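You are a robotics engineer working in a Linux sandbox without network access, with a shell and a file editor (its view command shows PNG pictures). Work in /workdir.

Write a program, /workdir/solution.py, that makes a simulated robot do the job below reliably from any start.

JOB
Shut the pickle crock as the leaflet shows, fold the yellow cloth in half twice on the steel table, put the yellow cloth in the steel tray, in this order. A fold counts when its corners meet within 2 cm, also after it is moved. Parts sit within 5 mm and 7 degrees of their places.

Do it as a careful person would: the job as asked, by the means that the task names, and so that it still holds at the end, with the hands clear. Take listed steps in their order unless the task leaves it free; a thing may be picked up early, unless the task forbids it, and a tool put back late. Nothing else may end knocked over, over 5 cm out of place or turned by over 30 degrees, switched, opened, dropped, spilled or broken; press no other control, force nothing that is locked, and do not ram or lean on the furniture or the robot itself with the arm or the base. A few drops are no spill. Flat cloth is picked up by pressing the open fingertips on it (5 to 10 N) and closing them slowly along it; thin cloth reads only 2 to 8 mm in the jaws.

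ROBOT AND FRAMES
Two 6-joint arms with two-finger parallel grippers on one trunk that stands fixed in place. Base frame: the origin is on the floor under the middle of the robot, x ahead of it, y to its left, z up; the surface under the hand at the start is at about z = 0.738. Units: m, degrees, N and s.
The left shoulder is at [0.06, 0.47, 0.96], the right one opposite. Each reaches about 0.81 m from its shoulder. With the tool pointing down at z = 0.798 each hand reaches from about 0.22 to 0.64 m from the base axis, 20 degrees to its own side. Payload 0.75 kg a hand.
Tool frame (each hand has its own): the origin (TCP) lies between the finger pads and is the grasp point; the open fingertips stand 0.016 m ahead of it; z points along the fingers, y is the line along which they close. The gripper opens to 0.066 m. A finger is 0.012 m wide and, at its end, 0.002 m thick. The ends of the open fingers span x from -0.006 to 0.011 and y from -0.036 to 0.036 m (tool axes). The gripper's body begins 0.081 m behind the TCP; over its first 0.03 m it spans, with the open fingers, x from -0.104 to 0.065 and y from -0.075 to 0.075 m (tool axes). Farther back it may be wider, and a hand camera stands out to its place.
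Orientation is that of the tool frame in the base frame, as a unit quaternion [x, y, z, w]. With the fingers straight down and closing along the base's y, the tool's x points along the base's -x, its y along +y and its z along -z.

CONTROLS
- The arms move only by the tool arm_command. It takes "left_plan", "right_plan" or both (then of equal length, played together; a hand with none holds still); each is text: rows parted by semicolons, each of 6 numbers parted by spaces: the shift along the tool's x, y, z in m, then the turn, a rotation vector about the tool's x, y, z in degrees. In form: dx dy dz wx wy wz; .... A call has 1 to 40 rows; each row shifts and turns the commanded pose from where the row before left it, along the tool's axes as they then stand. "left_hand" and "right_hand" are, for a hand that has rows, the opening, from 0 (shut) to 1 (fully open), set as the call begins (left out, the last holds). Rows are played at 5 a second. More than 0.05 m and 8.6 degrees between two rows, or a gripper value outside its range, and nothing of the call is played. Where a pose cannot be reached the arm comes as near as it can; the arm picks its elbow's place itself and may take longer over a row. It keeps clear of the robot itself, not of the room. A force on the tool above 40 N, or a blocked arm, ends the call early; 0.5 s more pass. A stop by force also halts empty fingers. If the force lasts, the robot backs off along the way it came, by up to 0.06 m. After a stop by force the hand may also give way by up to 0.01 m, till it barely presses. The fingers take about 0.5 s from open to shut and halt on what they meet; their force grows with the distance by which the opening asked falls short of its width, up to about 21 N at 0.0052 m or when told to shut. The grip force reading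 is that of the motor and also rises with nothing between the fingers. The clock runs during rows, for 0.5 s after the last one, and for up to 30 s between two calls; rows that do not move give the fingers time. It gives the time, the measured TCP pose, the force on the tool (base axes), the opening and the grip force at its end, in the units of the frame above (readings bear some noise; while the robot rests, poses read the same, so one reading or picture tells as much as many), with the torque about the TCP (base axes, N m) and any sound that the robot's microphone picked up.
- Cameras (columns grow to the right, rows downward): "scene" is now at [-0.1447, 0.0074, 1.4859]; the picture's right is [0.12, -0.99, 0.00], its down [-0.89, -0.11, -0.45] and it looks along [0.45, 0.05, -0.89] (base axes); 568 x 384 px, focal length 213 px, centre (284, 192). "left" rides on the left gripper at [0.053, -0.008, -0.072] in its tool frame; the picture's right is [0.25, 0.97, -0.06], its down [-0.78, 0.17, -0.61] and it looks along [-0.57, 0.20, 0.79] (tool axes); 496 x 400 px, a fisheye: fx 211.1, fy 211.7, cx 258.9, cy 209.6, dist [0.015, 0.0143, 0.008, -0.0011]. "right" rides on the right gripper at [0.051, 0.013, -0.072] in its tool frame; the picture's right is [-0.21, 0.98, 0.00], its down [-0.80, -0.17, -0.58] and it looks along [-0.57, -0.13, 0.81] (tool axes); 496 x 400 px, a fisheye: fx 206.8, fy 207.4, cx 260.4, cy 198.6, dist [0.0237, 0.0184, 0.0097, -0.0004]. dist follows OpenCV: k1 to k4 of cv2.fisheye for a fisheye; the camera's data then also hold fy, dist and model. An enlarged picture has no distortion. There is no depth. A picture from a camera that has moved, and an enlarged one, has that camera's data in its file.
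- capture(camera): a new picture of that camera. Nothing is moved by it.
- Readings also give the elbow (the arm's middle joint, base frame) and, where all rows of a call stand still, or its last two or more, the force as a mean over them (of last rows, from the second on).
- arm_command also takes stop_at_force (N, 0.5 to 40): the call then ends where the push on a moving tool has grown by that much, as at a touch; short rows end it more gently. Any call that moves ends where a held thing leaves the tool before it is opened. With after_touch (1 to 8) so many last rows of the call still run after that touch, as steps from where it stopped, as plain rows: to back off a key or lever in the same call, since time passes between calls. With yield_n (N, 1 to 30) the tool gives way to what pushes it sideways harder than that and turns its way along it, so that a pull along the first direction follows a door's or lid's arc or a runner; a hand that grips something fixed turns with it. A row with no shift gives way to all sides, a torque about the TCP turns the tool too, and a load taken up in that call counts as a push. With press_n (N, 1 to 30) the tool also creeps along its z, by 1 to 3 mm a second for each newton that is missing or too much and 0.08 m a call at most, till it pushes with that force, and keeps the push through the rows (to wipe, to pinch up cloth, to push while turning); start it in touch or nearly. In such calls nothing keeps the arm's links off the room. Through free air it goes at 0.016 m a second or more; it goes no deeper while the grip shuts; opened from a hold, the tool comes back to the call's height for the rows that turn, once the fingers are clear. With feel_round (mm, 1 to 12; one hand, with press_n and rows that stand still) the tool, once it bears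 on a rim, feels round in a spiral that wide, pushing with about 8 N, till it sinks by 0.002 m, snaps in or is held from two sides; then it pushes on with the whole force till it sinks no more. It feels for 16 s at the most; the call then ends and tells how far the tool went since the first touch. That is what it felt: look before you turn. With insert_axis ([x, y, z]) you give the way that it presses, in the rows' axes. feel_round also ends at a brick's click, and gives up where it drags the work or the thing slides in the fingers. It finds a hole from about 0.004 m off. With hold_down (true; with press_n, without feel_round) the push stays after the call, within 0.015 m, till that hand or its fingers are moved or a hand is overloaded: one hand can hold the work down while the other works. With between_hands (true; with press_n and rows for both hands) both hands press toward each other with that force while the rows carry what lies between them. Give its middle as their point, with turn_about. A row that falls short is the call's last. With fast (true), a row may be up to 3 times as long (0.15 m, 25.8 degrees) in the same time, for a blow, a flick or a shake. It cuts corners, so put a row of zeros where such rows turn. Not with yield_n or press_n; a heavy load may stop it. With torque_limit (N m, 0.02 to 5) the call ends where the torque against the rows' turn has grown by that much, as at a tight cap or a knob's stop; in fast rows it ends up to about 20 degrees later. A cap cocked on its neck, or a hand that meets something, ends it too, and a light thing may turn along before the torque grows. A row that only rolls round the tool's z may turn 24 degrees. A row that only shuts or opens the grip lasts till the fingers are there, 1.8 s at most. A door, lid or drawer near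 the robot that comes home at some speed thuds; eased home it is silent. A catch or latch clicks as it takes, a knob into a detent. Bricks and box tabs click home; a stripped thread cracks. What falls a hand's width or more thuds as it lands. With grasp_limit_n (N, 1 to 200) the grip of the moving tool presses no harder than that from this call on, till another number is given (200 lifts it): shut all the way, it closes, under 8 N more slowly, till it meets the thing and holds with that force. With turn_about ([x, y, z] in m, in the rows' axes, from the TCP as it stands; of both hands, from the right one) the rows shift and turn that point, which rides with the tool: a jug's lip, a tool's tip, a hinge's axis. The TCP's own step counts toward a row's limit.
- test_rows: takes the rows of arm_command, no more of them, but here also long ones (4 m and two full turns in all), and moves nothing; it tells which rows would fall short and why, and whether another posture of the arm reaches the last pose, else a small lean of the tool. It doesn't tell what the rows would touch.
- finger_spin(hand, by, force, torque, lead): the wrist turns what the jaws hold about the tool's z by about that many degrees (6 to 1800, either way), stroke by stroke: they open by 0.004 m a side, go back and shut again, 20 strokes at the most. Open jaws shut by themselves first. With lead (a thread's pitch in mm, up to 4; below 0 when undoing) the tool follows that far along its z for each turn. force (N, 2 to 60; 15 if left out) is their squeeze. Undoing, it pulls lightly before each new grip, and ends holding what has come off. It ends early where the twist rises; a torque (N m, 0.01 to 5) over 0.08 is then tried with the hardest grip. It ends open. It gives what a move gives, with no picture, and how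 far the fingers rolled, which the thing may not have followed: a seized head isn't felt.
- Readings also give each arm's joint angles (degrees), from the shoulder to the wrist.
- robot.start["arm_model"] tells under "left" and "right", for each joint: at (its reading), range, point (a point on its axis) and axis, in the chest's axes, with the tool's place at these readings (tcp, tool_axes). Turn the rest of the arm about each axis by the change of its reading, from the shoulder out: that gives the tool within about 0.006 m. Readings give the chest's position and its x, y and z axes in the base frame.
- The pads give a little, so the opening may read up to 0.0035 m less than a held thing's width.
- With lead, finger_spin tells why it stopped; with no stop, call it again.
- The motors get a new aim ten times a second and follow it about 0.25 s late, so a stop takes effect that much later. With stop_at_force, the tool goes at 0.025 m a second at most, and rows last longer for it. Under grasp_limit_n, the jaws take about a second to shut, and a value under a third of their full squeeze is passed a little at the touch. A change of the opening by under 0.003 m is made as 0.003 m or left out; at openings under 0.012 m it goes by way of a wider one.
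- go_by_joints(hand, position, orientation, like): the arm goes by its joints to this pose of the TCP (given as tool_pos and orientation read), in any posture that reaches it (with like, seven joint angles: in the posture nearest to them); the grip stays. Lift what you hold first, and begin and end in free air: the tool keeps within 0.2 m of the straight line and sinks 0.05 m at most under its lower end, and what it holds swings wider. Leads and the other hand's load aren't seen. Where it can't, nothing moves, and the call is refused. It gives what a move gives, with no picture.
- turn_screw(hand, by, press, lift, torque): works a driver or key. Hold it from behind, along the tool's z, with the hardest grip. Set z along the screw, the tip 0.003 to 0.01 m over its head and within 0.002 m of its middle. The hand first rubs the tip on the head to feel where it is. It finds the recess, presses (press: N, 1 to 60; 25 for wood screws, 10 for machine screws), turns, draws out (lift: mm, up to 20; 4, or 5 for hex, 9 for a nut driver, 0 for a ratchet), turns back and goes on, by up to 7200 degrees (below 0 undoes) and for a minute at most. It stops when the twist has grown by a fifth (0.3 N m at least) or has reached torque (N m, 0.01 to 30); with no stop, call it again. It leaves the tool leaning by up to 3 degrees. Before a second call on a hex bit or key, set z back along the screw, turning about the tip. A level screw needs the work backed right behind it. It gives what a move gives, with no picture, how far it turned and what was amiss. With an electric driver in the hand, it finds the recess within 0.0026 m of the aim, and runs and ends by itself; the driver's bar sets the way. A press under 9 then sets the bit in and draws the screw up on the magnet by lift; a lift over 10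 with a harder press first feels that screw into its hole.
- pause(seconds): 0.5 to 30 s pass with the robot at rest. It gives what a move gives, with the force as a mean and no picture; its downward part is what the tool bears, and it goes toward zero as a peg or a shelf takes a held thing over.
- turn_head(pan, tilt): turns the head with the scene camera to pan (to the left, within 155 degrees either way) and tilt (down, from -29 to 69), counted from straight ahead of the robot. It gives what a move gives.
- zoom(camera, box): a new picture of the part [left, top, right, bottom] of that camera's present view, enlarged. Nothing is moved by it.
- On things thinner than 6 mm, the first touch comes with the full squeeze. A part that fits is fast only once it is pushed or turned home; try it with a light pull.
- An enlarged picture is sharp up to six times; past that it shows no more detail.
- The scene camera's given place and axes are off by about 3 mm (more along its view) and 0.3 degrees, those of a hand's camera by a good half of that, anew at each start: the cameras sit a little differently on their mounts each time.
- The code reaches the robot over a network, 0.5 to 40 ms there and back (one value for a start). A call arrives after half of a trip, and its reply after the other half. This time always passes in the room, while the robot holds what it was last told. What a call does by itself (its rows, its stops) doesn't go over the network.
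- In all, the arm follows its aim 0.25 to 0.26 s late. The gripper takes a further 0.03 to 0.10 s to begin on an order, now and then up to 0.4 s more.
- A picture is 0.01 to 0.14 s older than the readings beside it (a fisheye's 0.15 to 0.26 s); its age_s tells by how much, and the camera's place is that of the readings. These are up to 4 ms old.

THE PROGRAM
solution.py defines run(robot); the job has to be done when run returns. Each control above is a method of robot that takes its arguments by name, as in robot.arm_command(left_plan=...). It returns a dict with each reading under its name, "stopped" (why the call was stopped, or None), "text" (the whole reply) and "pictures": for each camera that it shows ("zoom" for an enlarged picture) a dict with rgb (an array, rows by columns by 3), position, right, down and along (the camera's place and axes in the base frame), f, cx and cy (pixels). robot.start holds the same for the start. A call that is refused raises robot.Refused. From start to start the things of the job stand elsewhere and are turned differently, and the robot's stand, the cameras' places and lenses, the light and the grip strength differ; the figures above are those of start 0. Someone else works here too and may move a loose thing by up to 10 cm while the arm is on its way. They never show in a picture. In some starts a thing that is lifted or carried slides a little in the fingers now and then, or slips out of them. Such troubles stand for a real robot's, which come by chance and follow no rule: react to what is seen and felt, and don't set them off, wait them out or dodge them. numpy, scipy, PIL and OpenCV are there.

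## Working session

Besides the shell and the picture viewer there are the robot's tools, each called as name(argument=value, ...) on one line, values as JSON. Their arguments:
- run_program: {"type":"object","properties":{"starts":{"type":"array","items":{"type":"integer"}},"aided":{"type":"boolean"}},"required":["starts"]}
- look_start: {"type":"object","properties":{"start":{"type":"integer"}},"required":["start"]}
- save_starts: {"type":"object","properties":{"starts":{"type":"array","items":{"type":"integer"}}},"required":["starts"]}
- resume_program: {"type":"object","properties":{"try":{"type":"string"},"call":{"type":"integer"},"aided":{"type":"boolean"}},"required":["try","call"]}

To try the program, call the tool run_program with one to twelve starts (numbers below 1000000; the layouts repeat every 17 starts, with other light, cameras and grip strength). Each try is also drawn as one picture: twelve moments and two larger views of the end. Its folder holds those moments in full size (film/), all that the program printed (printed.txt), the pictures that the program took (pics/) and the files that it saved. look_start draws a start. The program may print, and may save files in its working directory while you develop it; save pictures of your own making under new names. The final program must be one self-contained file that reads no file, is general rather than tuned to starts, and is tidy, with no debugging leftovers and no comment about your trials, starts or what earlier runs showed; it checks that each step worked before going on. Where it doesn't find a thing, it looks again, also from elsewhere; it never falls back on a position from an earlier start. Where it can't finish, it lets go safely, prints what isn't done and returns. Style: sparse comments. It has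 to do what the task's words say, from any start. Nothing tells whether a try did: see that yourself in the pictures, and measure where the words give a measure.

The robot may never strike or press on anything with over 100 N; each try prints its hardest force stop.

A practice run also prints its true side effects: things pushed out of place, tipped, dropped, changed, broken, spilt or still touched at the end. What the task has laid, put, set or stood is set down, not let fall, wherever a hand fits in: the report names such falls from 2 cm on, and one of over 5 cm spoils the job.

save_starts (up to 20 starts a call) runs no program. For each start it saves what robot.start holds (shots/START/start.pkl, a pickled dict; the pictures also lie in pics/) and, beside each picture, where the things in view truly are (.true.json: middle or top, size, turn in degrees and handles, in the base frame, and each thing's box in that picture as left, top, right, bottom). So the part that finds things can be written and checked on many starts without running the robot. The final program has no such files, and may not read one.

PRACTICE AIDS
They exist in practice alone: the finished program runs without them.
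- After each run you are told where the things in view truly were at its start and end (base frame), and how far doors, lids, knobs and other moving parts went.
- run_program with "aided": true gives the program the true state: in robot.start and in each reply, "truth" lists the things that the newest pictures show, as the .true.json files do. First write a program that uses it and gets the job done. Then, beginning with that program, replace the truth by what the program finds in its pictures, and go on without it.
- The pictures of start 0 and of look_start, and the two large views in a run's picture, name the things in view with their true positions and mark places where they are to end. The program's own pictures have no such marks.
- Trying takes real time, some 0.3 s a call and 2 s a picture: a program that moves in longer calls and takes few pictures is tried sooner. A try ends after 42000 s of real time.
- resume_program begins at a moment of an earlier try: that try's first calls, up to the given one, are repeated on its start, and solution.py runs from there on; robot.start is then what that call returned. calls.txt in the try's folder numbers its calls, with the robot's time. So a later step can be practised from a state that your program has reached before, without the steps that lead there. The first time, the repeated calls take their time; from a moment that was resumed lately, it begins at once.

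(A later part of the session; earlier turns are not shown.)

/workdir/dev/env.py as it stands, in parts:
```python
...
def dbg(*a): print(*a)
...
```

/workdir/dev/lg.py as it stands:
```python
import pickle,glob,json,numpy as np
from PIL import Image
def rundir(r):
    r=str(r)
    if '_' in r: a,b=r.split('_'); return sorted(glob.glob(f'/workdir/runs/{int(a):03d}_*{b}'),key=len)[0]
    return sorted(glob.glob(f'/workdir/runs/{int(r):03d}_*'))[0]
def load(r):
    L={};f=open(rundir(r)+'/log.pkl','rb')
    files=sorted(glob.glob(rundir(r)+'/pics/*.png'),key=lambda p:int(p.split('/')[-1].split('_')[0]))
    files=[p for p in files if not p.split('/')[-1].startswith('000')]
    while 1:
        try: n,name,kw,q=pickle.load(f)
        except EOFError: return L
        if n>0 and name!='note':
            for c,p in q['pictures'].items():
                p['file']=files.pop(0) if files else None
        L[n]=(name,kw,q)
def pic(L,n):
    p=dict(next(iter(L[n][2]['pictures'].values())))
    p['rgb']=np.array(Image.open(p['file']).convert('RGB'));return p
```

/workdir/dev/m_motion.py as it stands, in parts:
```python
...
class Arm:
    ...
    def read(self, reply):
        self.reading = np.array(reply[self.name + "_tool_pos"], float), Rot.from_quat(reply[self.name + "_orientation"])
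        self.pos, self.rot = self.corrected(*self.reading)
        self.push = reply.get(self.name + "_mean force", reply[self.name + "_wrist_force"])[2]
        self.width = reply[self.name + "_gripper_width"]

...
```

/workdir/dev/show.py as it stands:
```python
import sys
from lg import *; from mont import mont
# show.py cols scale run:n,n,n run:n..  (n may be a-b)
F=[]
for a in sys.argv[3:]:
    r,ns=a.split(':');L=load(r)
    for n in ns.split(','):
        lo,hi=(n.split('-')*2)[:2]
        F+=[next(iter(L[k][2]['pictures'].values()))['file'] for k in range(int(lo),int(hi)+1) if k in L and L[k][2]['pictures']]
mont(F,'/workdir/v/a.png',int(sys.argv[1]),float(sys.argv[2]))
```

run_program(starts=[0,1,2,3,4,5,7,9,13], aided=true)

```text
start 0: the program ran to its end; ended at 186 s after 116 calls; force stops 0; side effects: none; picture: runs/026_start0/film.png
truly, at the start (base frame, m): wooden disc middle [0.398, 0.345, 0.767], turned -89.0 degrees; stone ring middle [0.528, 0.217, 0.755], turned -78.0 degrees; stone ring middle [0.599, 0.233, 0.752], turned -84.0 degrees; crock lid middle [0.32, 0.242, 0.767], turned -89.0 degrees; yellow cloth middle [0.428, -0.04, 0.739], its own corners [[0.29, 0.163, 0.739], [0.27, -0.233, 0.743], [0.568, -0.244, 0.739], [0.584, 0.153, 0.739]], 100% lying open; steel table top [0.585, -0.041, 0.738], turned -89.0 degrees; cloth tray top [0.464, -0.397, 0.742], turned -103.0 degrees; crock work board middle [0.423, 0.291, 0.742], turned -89.0 degrees; pickle crock middle [0.525, 0.335, 0.796], turned -89.0 degrees
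truly, at the end (base frame, m): wooden disc middle [0.398, 0.345, 0.767], turned -89.0 degrees; stone ring middle [0.528, 0.217, 0.755], turned -78.0 degrees; stone ring middle [0.599, 0.233, 0.752], turned -84.0 degrees; crock lid middle [0.32, 0.242, 0.767], turned -89.0 degrees; yellow cloth middle [0.455, -0.383, 0.75], its own corners [[0.405, -0.284, 0.743], [0.379, -0.285, 0.75], [0.372, -0.288, 0.743], [0.392, -0.297, 0.744]], 26% lying open; steel table top [0.585, -0.041, 0.738], turned -89.0 degrees; cloth tray top [0.464, -0.397, 0.742], turned -103.0 degrees; steel tray middle [0.464, -0.397, 0.749], turned -103.0 degrees; pickle crock middle [0.525, 0.335, 0.796], turned -89.0 degrees; crock work board middle [0.423, 0.291, 0.742], turned -89.0 degrees

start 1: the program ran to its end; ended at 71 s after 51 calls; force stops 0; side effects: none; picture: runs/026_start1/film.png
truly, at the start (base frame, m): wooden disc middle [0.422, 0.33, 0.776], turned -90.0 degrees; stone ring middle [0.445, 0.195, 0.764], turned -114.0 degrees; stone ring middle [0.554, 0.188, 0.764], turned -104.0 degrees; crock lid middle [0.342, 0.228, 0.776], turned -90.0 degrees; yellow cloth middle [0.468, -0.052, 0.749], its own corners [[0.306, 0.135, 0.748], [0.509, -0.113, 0.749], [0.602, -0.261, 0.748], [0.603, 0.138, 0.749]], 84% lying open; steel table top [0.6, -0.061, 0.747], turned -90.0 degrees; cloth tray top [0.442, -0.417, 0.751], turned -91.0 degrees; crock work board middle [0.446, 0.274, 0.751], turned -90.0 degrees; pickle crock middle [0.549, 0.316, 0.805], turned -90.0 degrees; steel tray middle [0.442, -0.417, 0.758], turned -91.0 degrees
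truly, at the end (base frame, m): wooden disc middle [0.422, 0.33, 0.776], turned -90.0 degrees; stone ring middle [0.445, 0.195, 0.764], turned -114.0 degrees; stone ring middle [0.554, 0.188, 0.764], turned -104.0 degrees; crock lid middle [0.342, 0.228, 0.776], turned -90.0 degrees; yellow cloth middle [0.488, -0.062, 0.751], its own corners [[0.363, 0.135, 0.748], [0.372, -0.248, 0.76], [0.584, -0.244, 0.748], [0.563, 0.134, 0.749]], 72% lying open; steel table top [0.6, -0.061, 0.747], turned -90.0 degrees; cloth tray top [0.442, -0.417, 0.751], turned -91.0 degrees; steel tray middle [0.442, -0.417, 0.758], turned -91.0 degrees; pickle crock middle [0.549, 0.316, 0.805], turned -90.0 degrees; crock work board middle [0.446, 0.274, 0.751], turned -90.0 degrees

start 2: the program ran to its end; ended at 69 s after 49 calls; force stops 0; side effects: none; picture: runs/026_start2/film.png
truly, at the start (base frame, m): wooden disc middle [0.351, 0.365, 0.764], turned -114.0 degrees; stone ring middle [0.422, 0.167, 0.752], turned -15.0 degrees; stone ring middle [0.685, 0.168, 0.744], turned 126.0 degrees; crock lid middle [0.323, 0.223, 0.764], turned -92.0 degrees; yellow cloth middle [0.417, -0.063, 0.739], its own corners [[0.287, 0.134, 0.737], [0.271, -0.264, 0.74], [0.393, -0.135, 0.738], [0.582, 0.124, 0.737]], 87% lying open; steel table top [0.57, -0.075, 0.736], turned -92.0 degrees; cloth tray top [0.421, -0.4, 0.74], turned -85.0 degrees; pickle crock middle [0.533, 0.304, 0.793], turned -92.0 degrees; crock work board middle [0.429, 0.266, 0.74], turned -92.0 degrees
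truly, at the end (base frame, m): wooden disc middle [0.351, 0.365, 0.764], turned -114.0 degrees; stone ring middle [0.422, 0.167, 0.752], turned -15.0 degrees; stone ring middle [0.685, 0.168, 0.744], turned 126.0 degrees; crock lid middle [0.323, 0.223, 0.764], turned -92.0 degrees; yellow cloth middle [0.48, -0.069, 0.738], its own corners [[0.534, 0.121, 0.738], [0.529, -0.263, 0.738], [0.346, -0.26, 0.737], [0.363, 0.137, 0.737]], 75% lying open; steel table top [0.57, -0.075, 0.736], turned -92.0 degrees; cloth tray top [0.421, -0.4, 0.74], turned -85.0 degrees; steel tray middle [0.421, -0.4, 0.747], turned -85.0 degrees; pickle crock middle [0.533, 0.304, 0.793], turned -92.0 degrees; crock work board middle [0.429, 0.266, 0.74], turned -92.0 degrees

start 3: the program ran to its end; ended at 190 s after 121 calls; force stops 0; side effects: none; picture: runs/026_start3/film.png
truly, at the start (base frame, m): wooden disc middle [0.399, 0.475, 0.763], turned 176.0 degrees; stone ring middle [0.506, 0.306, 0.751], turned -91.0 degrees; stone ring middle [0.57, 0.29, 0.751], turned -165.0 degrees; crock lid middle [0.355, 0.323, 0.763], turned -85.0 degrees; yellow cloth middle [0.515, 0.042, 0.735], its own corners [[0.351, 0.224, 0.735], [0.387, -0.171, 0.739], [0.683, -0.141, 0.735], [0.644, 0.254, 0.736]], 100% lying open; steel table top [0.637, 0.058, 0.735], turned -85.0 degrees; cloth tray top [0.548, -0.275, 0.739], turned -81.0 degrees; crock work board middle [0.454, 0.379, 0.739], turned -85.0 degrees; pickle crock middle [0.553, 0.429, 0.792], turned -85.0 degrees; steel tray middle [0.548, -0.275, 0.746], turned -81.0 degrees
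truly, at the end (base frame, m): wooden disc middle [0.399, 0.475, 0.763], turned 176.0 degrees; stone ring middle [0.506, 0.306, 0.751], turned -91.0 degrees; stone ring middle [0.57, 0.29, 0.751], turned -165.0 degrees; crock lid middle [0.355, 0.323, 0.763], turned -85.0 degrees; yellow cloth middle [0.54, -0.251, 0.744], its own corners [[0.427, -0.197, 0.739], [0.448, -0.196, 0.748], [0.447, -0.198, 0.742], [0.419, -0.221, 0.739]], 25% lying open; steel table top [0.637, 0.058, 0.735], turned -85.0 degrees; cloth tray top [0.548, -0.275, 0.739], turned -81.0 degrees; pickle crock middle [0.553, 0.429, 0.792], turned -85.0 degrees; crock work board middle [0.454, 0.379, 0.739], turned -85.0 degrees

start 4: the program ran to its end; ended at 221 s after 138 calls; force stops 0; side effects: none; picture: runs/026_start4/film.png
truly, at the start (base frame, m): wooden disc middle [0.449, 0.383, 0.765], turned -85.0 degrees; stone ring middle [0.465, 0.249, 0.753], turned 122.0 degrees; stone ring middle [0.652, 0.248, 0.751], turned 105.0 degrees; crock lid middle [0.379, 0.274, 0.765], turned -85.0 degrees; yellow cloth middle [0.555, -0.011, 0.737], its own corners [[0.394, 0.175, 0.737], [0.422, -0.221, 0.741], [0.719, -0.196, 0.737], [0.687, 0.2, 0.737]], 100% lying open; steel table top [0.664, 0.012, 0.736], turned -85.0 degrees; cloth tray top [0.581, -0.352, 0.74], turned -100.0 degrees; crock work board middle [0.478, 0.33, 0.74], turned -85.0 degrees; pickle crock middle [0.576, 0.382, 0.794], turned -85.0 degrees
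truly, at the end (base frame, m): wooden disc middle [0.449, 0.383, 0.765], turned -85.0 degrees; stone ring middle [0.465, 0.249, 0.753], turned 122.0 degrees; stone ring middle [0.652, 0.248, 0.751], turned 105.0 degrees; crock lid middle [0.379, 0.274, 0.765], turned -85.0 degrees; yellow cloth middle [0.575, -0.326, 0.753], its own corners [[0.509, -0.266, 0.738], [0.487, -0.243, 0.738], [0.485, -0.245, 0.737], [0.497, -0.269, 0.752]], 23% lying open; steel table top [0.664, 0.012, 0.736], turned -85.0 degrees; cloth tray top [0.576, -0.4, 0.74], turned -97.0 degrees; pickle crock middle [0.576, 0.382, 0.794], turned -85.0 degrees; crock work board middle [0.478, 0.33, 0.74], turned -85.0 degrees; steel tray middle [0.576, -0.4, 0.747], turned -97.0 degrees

start 5: the program ran to its end; ended at 122 s after 78 calls; force stops 0; side effects: drying cloth is still touched; picture: runs/026_start5/film.png
truly, at the start (base frame, m): wooden disc middle [0.353, 0.369, 0.775], turned -75.0 degrees; stone ring middle [0.469, 0.216, 0.763], turned -86.0 degrees; stone ring middle [0.568, 0.213, 0.763], turned -21.0 degrees; crock lid middle [0.326, 0.231, 0.775], turned -86.0 degrees; yellow cloth middle [0.465, -0.062, 0.747], its own corners [[0.312, 0.13, 0.747], [0.324, -0.267, 0.751], [0.622, -0.254, 0.747], [0.606, 0.143, 0.748]], 100% lying open; steel table top [0.605, -0.038, 0.746], turned -86.0 degrees; cloth tray top [0.458, -0.4, 0.75], turned -92.0 degrees; crock work board middle [0.426, 0.285, 0.75], turned -86.0 degrees; pickle crock middle [0.526, 0.334, 0.804], turned -86.0 degrees; pickle crock leaflet middle [0.733, -0.114, 0.879], turned -83.0 degrees
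truly, at the end (base frame, m): wooden disc middle [0.353, 0.369, 0.775], turned -75.0 degrees; stone ring middle [0.469, 0.216, 0.763], turned -86.0 degrees; stone ring middle [0.568, 0.213, 0.763], turned -21.0 degrees; crock lid middle [0.326, 0.231, 0.775], turned -86.0 degrees; yellow cloth middle [0.427, -0.024, 0.748], its own corners [[0.618, 0.052, 0.749], [0.228, 0.046, 0.754], [0.228, 0.044, 0.747], [0.618, 0.052, 0.747]], 51% lying open; steel table top [0.605, -0.038, 0.746], turned -86.0 degrees; cloth tray top [0.458, -0.4, 0.75], turned -92.0 degrees; crock work board middle [0.426, 0.285, 0.75], turned -86.0 degrees; pickle crock leaflet middle [0.733, -0.114, 0.879], turned -83.0 degrees; steel tray middle [0.458, -0.4, 0.757], turned -92.0 degrees; pickle crock middle [0.526, 0.334, 0.804], turned -86.0 degrees

start 7: the program ran to its end; ended at 200 s after 123 calls; force stops 0; side effects: none; picture: runs/026_start7/film.png
truly, at the start (base frame, m): wooden disc middle [0.34, 0.374, 0.763], turned -16.0 degrees; stone ring middle [0.484, 0.213, 0.751], turned -84.0 degrees; stone ring middle [0.572, 0.192, 0.751], turned -179.0 degrees; crock lid middle [0.357, 0.229, 0.763], turned -85.0 degrees; yellow cloth middle [0.496, -0.047, 0.736], its own corners [[0.332, 0.136, 0.736], [0.366, -0.259, 0.739], [0.663, -0.231, 0.736], [0.626, 0.165, 0.736]], 100% lying open; steel table top [0.641, -0.035, 0.735], turned -85.0 degrees; cloth tray top [0.502, -0.391, 0.739], turned -77.0 degrees; crock work board middle [0.456, 0.285, 0.739], turned -85.0 degrees; pickle crock middle [0.555, 0.336, 0.792], turned -85.0 degrees
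truly, at the end (base frame, m): wooden disc middle [0.34, 0.374, 0.763], turned -16.0 degrees; stone ring middle [0.484, 0.213, 0.751], turned -84.0 degrees; stone ring middle [0.572, 0.192, 0.751], turned -179.0 degrees; crock lid middle [0.357, 0.229, 0.763], turned -85.0 degrees; yellow cloth middle [0.444, -0.06, 0.742], its own corners [[0.382, 0.045, 0.736], [0.373, 0.028, 0.739], [0.318, -0.073, 0.736], [0.358, -0.026, 0.736]], 28% lying open; steel table top [0.641, -0.035, 0.735], turned -85.0 degrees; cloth tray top [0.505, -0.402, 0.739], turned -77.0 degrees; steel tray middle [0.505, -0.402, 0.746], turned -77.0 degrees; pickle crock middle [0.555, 0.336, 0.792], turned -85.0 degrees; crock work board middle [0.456, 0.285, 0.739], turned -85.0 degrees

start 9: the program ran to its end; ended at 80 s after 56 calls; force stops 0; side effects: drying cloth is still touched; picture: runs/026_start9/film.png
truly, at the start (base frame, m): wooden disc middle [0.426, 0.297, 0.767], turned -110.0 degrees; stone ring middle [0.441, 0.129, 0.755], turned -9.0 degrees; stone ring middle [0.627, 0.124, 0.751], turned 57.0 degrees; crock lid middle [0.338, 0.17, 0.767], turned -95.0 degrees; yellow cloth middle [0.425, -0.126, 0.739], its own corners [[0.296, 0.083, 0.739], [0.258, -0.312, 0.743], [0.555, -0.337, 0.739], [0.59, 0.059, 0.74]], 100% lying open; steel table top [0.569, -0.141, 0.738], turned -95.0 degrees; cloth tray top [0.423, -0.456, 0.742], turned -94.0 degrees; crock work board middle [0.446, 0.207, 0.742], turned -95.0 degrees; pickle crock middle [0.552, 0.239, 0.796], turned -95.0 degrees; steel tray middle [0.423, -0.456, 0.749], turned -94.0 degrees; pickle crock leaflet middle [0.761, -0.095, 0.871], turned -95.0 degrees
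truly, at the end (base frame, m): wooden disc middle [0.426, 0.297, 0.767], turned -110.0 degrees; stone ring middle [0.441, 0.129, 0.755], turned -9.0 degrees; stone ring middle [0.627, 0.124, 0.751], turned 57.0 degrees; crock lid middle [0.338, 0.17, 0.767], turned -95.0 degrees; yellow cloth middle [0.388, -0.126, 0.74], its own corners [[0.318, 0.069, 0.74], [0.317, -0.326, 0.745], [0.319, -0.325, 0.739], [0.326, 0.073, 0.739]], 51% lying open; steel table top [0.569, -0.141, 0.738], turned -95.0 degrees; cloth tray top [0.423, -0.456, 0.742], turned -94.0 degrees; steel tray middle [0.423, -0.456, 0.749], turned -94.0 degrees; crock work board middle [0.446, 0.207, 0.742], turned -95.0 degrees; pickle crock middle [0.552, 0.239, 0.796], turned -95.0 degrees; pickle crock leaflet middle [0.761, -0.095, 0.871], turned -95.0 degrees

start 13: the program ran to its end; ended at 127 s after 79 calls; force stops 0; side effects: drying cloth is still touched; picture: runs/026_start13/film.png
truly, at the start (base frame, m): wooden disc middle [0.327, 0.364, 0.776], turned 174.0 degrees; stone ring middle [0.47, 0.175, 0.764], turned 171.0 degrees; stone ring middle [0.6, 0.15, 0.756], turned -88.0 degrees; crock lid middle [0.292, 0.224, 0.776], turned -88.0 degrees; yellow cloth middle [0.404, -0.069, 0.748], its own corners [[0.25, 0.122, 0.748], [0.263, -0.275, 0.752], [0.561, -0.261, 0.748], [0.544, 0.136, 0.748]], 100% lying open; steel table top [0.562, -0.053, 0.747], turned -88.0 degrees; cloth tray top [0.453, -0.405, 0.751], turned -96.0 degrees; crock work board middle [0.394, 0.275, 0.751], turned -88.0 degrees; pickle crock middle [0.495, 0.321, 0.805], turned -88.0 degrees
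truly, at the end (base frame, m): wooden disc middle [0.327, 0.364, 0.776], turned 174.0 degrees; stone ring middle [0.47, 0.175, 0.764], turned 171.0 degrees; stone ring middle [0.6, 0.15, 0.756], turned -88.0 degrees; crock lid middle [0.292, 0.224, 0.776], turned -88.0 degrees; yellow cloth middle [0.389, -0.021, 0.749], its own corners [[0.578, 0.054, 0.749], [0.198, 0.047, 0.754], [0.191, 0.04, 0.748], [0.581, 0.052, 0.748]], 50% lying open; steel table top [0.562, -0.053, 0.747], turned -88.0 degrees; cloth tray top [0.453, -0.405, 0.751], turned -96.0 degrees; crock work board middle [0.394, 0.275, 0.751], turned -88.0 degrees; pickle crock middle [0.495, 0.321, 0.805], turned -88.0 degrees; steel tray middle [0.453, -0.405, 0.758], turned -96.0 degrees; pickle crock leaflet middle [0.779, 0.045, 0.88], turned -93.0 degrees
```

```bash
cd /workdir/dev; for s in 1 2; do ./dd 26 $s | sed -n '1,/SPREAD/p'| cut -c1-150; done; for s in 0 1 2 3 4 5 7 9 13; do ./dd 26 $s | sed -n '1p;/TURNED/,$p' | grep -v "^ \|grasp\|rim " | cut -c1-150; done
```

```text
== 1
25 look [457.6 -71.3] [302.9 398.1] -0.6 0.61
41 pinch left 2.5 right 2.5
44 hang 0.06 dx [-11 -19  10   4] z [ 53  63 292 294] w [2.3 2.3]
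51 look [477.1 -72. ] [223.4 397.5] -0.2 0.63
51 SPREAD [ 1 13  1  2] 0.72
== 2
25 look [428.2 -69.3] [301.9 394.7] -0.6 0.64
39 pinch left 7.8 right 6.3
42 hang 0.06 dx [ -7 -12 -18   7] z [289 288  46  52] w [2.2 2.2]
49 look [462.9 -71. ] [223.3 394.9] -2.9 0.86
49 SPREAD [2 2 1 1] 0.75
== 0
65 TURNED [ 4 -8] [ 2 -4] [2 8 1 1] 0.52
80 pinch left 3.2 right 4.3
83 pinched [-18.8   7.1] [362.2 148.2] 0.57 3.8 true [ 170 -181 -185  175]
86 hang 0.08 dx [  9 -24  -9   8] z [59 62 47 54] w [2.4 4.3]
93 look [427.  -7.] [218.4 150.1] -2.2 0.85
93 FOLD2 (0.05, 18, 0.005) [-31  -2] [-34  -7] [-13 -12] [1 8 1 2] 0.26
104 pinch right 8.9
116 look [ 458.3 -385.9] [226.1 157.7] -19.0 0.72
116 TRAY (0.056, 12, 0.08) [-26  -1] [-33  -4] [-13 -13] [ 5 12  5  6] 0.26
== 1
== 2
== 3
69 TURNED [ 3 -3] [ 0 -5] [ 2  0 -6  0] 0.51
83 pinch left 4.6 right 3.8
86 pinched [21.4 14.9] [352.6 142.1] 0.58 2.7 true [ 189 -165 -166  191]
89 hang 0.08 dx [  6 -12  -4   5] z [24 56 52 19] w [4.6 3.5]
96 look [454.7   5.6] [211.7 151.5] 4.1 0.87
96 FOLD2 (0.05, 18, 0.005) [16 12] [14  9] [-15 -14] [0 8 1 0] 0.27
109 pinch right 8.8
121 look [ 534.5 -247.8] [209.1 149.8] 11.0 0.72
121 TRAY (0.064, 15, 0.06) [21  1] [20 -1] [ -8 -24] [ 4 13  7  4] 0.25
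== 4
71 TURNED [ 3 -3] [ 5 -5] [  2 -37 -40   1] 0.47
85 pinch left 4.7 right 3.6
101 pinch left 2.8 right 3.7
104 pinched [-6.3 -9.9] [363.8 146.2] 0.55 3.7 true [ 173 -174 -170  177]
107 hang 0.045 dx [ 19 -16  -7  16] z [45 44 40 42] w [2.7 1.8]
114 look [458.5   1.6] [210.1 158.4] 1.7 0.72
114 FOLD2 (0.036, 16, 0.005, 0.03) [-29  27] [-32  21] [-15  -7] [1 5 1 1] 0.26
126 pinch right 5.0
138 look [ 574.7 -320.6] [227.8 135.3] -8.1 0.66
138 TRAY (0.045, 12, 0.1) [-22  23] [-24  21] [-12  -3] [ 2  2  1 16] 0.23
== 5
73 TURNED [0 0] [ 0 -2] [3 7 1 1] 0.52
78 f.pinch(goals, opening, force)
<run_path>.Setback: something is in the hand's way

== 7
72 TURNED [ 3 -3] [ 2 -2] [  2  -6 -10   1] 0.5
88 pinch left 11.2 right 7.2
91 pinched [15.3 18.3] [352.7 144.8] 0.55 2.2 true [ 178 -170 -170  181]
94 hang 0.08 dx [ -4  -7 -25  12] z [51 64 17 13] w [10.   4.4]
101 look [455.3 -29.8] [214.2 181.4] -5.2 0.4
101 FOLD2 (0.056, 24, 0.005) [ -6 -17] [ -56 -122] [-20 -74] [1 5 1 1] 0.28
111 pinch right 0.0
123 look [443.5 -59.9] [212.9 182.1] -8.0 0.4
123 TRAY (0.045, 18, 0.08) [ -9 -17] [ -64 -118] [-24 -71] [1 4 1 1] 0.28
== 9
== 13
66 TURNED [ 4 -2] [ 0 -3] [2 7 1 1] 0.52
78 pinch left 2.2 right 4.3
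79 STOP stopped in row 4 (right hand): the held thing left the tool; the commanded pose is now the measured one
79 }, **options)
<run_path>.Setback: stopped in row 4 (right hand): the held thing left the tool; the commanded pose is now the measured one
```

```bash
cd /workdir/dev; ./dd 26 9 | tail -4; python show.py 5 0.56 26_start0:81,83,85,93,105 26_start3:84,86,88,96,110 26_start4:102,104,127,132,138 26_start1:43,51 26_start2:49 26_start0:111,116
```

```text
  File "solution.py", line 165, in send
    raise Setback(reply["stopped"] or "a pose is out of reach")
<run_path>.Setback: a pose is out of reach
```

View /workdir/v/a.png

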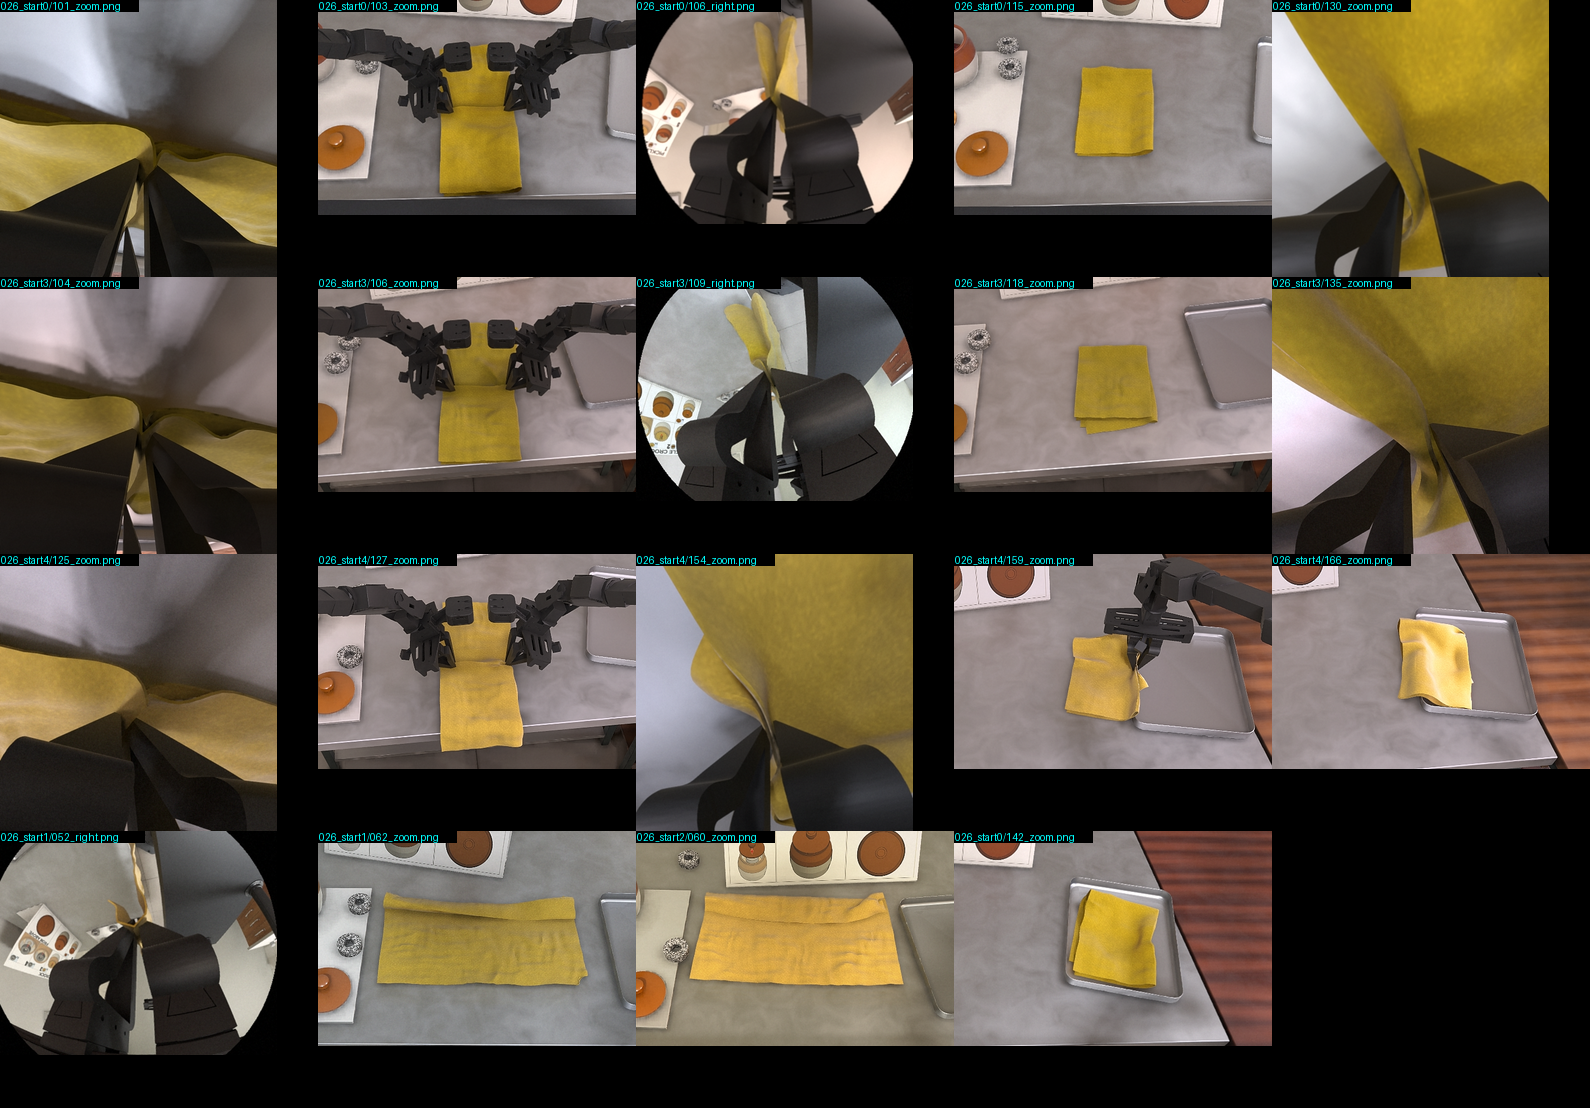

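```bash
cd /workdir/dev
cat > a18.py <<'EOF'
from env import *
import re
for r in '26_start0 26_start3 26_start4 26_start7 24_start0 24_start3 24_start5 24_start9'.split():
    L=load(r);D=open(rundir(r)+'/dbg.txt').read().split('\n');i=[k for k,l in enumerate(D) if 'TURNED' in l][0];n=int(D[i].split()[0])
    T=lambda n:[t for t in L[n][2].get('truth') or [] if t['name']=='yellow cloth'][0]
    f=[l for l in D if 'look' in l][0];nf=int(f.split()[0]);num=lambda l:np.array(re.findall(r'-?\d+\.?\d*',l),float)
    off=num(f)[1:3]-np.mean(T(nf)['own_corners'],0)[:2]*1000
    C=np.array(T(n)['own_corners'])[:,:2]*1000+off;m=int([l for l in D[i:] if 'pinch ' in l][0].split()[0])
    print(r,'seen',num(D[i-1])[1:],'true ends',C[:,0],'mid',C[:,0].mean().round(1),'yaw',np.degrees(np.arctan2(*(C[0]+C[3]-C[1]-C[2])[::-1])).round(1))
    for k in range(m-5,m+1):
        q=L[k][2];print('   ',k,*[f"{np.array(q[h+'_tool_pos'])*1000} F{np.array(q[h+'_wrist_force'])} w{q[h+'_gripper_width']*1000:.0f}" for h in ('left','right')]) if r in('26_start0','26_start3') else 0
EOF
python a18.py
```

```text
26_start0 seen [415.3 -22.  391.7 149.8   2.    0.8] true ends [603.2 210.2 212.2 607.2] mid 408.2 yaw 1.5
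    75 [409.4  39.1 761. ] F[-2.1 -0.2 17.9] w50 [415.3 -78.5 761.1] F[-1.8 -1.  19.7] w49
    76 [409.6  39.  761. ] F[-1.   0.3 19.9] w50 [415.3 -78.7 761. ] F[-1.1  1.  19. ] w49
    77 [409.3  39.3 761.1] F[-1.3 -0.6 17.6] w50 [415.3 -78.7 761.1] F[-0.8  0.1 19. ] w49
    78 [409.4  39.2 761. ] F[-1.3  1.  19.4] w50 [415.3 -78.7 761. ] F[ 0.2  0.7 20. ] w49
    79 [413.3  42.3 760.9] F[ 1.1  0.2 20.3] w12 [415.3 -78.7 761. ] F[-0.5  0.3 20.7] w16
    80 [414.   42.5 760.9] F[ 1.1  0.1 21.8] w3 [415.2 -78.7 761. ] F[-1.1  0.3 19.9] w4
26_start3 seen [454.8  16.7 401.1 148.1   1.9   1. ] true ends [647.5 257.5 257.5 650.5] mid 453.3 yaw 2.2
    78 [442.6  67.9 753.9] F[-1.4 -0.1 17.8] w50 [451.5 -52.3 755.5] F[-2.1 -1.  14. ] w49
    79 [442.2  68.4 753.9] F[-0.4 -0.7 17.4] w50 [451.5 -52.1 755.4] F[-1.4 -2.1 17.8] w49
    80 [442.4  68.3 753.9] F[-1.1  1.1 20.3] w50 [451.5 -52.2 755.3] F[-1.1 -0.2 16.5] w49
    81 [442.5  68.3 753.9] F[-1.6  0.7 20.2] w50 [451.7 -51.9 755.2] F[ 1.1 -0.6 19.1] w49
    82 [444.4  68.6 753.9] F[-1.3  1.3 21.4] w16 [451.  -51.3 755.1] F[-0.8 -1.  19.8] w14
    83 [443.4  67.6 754.1] F[-0.3 -0.1 19.6] w5 [449.7 -50.7 755.3] F[-1.2 -0.9 19.5] w4
26_start4 seen [456.8  -2.9 393.5 150.4   2.6   0.9] true ends [648.6 281.6 286.6 651.6] mid 467.1 yaw 1.9
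26_start7 seen [451.  -26.2 404.6 147.4   0.8   0.9] true ends [647.  258.1 260.1 650. ] mid 453.8 yaw 1.0
24_start0 seen [416.4 -21.3 396.7 149.4   3.9   0.8] true ends [604.2 212.2 214.2 609.2] mid 409.9 yaw 3.6
24_start3 seen [471.9  18.1 398.2 148.5   1.6   1. ] true ends [666.5 274.5 273.5 669.5] mid 471.0 yaw 1.5
24_start5 seen [427.9 -34.8 393.5 149.2   3.8   0.9] true ends [617.2 229.2 229.2 618.2] mid 423.4 yaw 3.5
24_start9 seen [413.1 -34.6 398.6 150.3   7.1   0.7] true ends [597.8 210.8 211.8 600.8] mid 405.2 yaw 6.7
```

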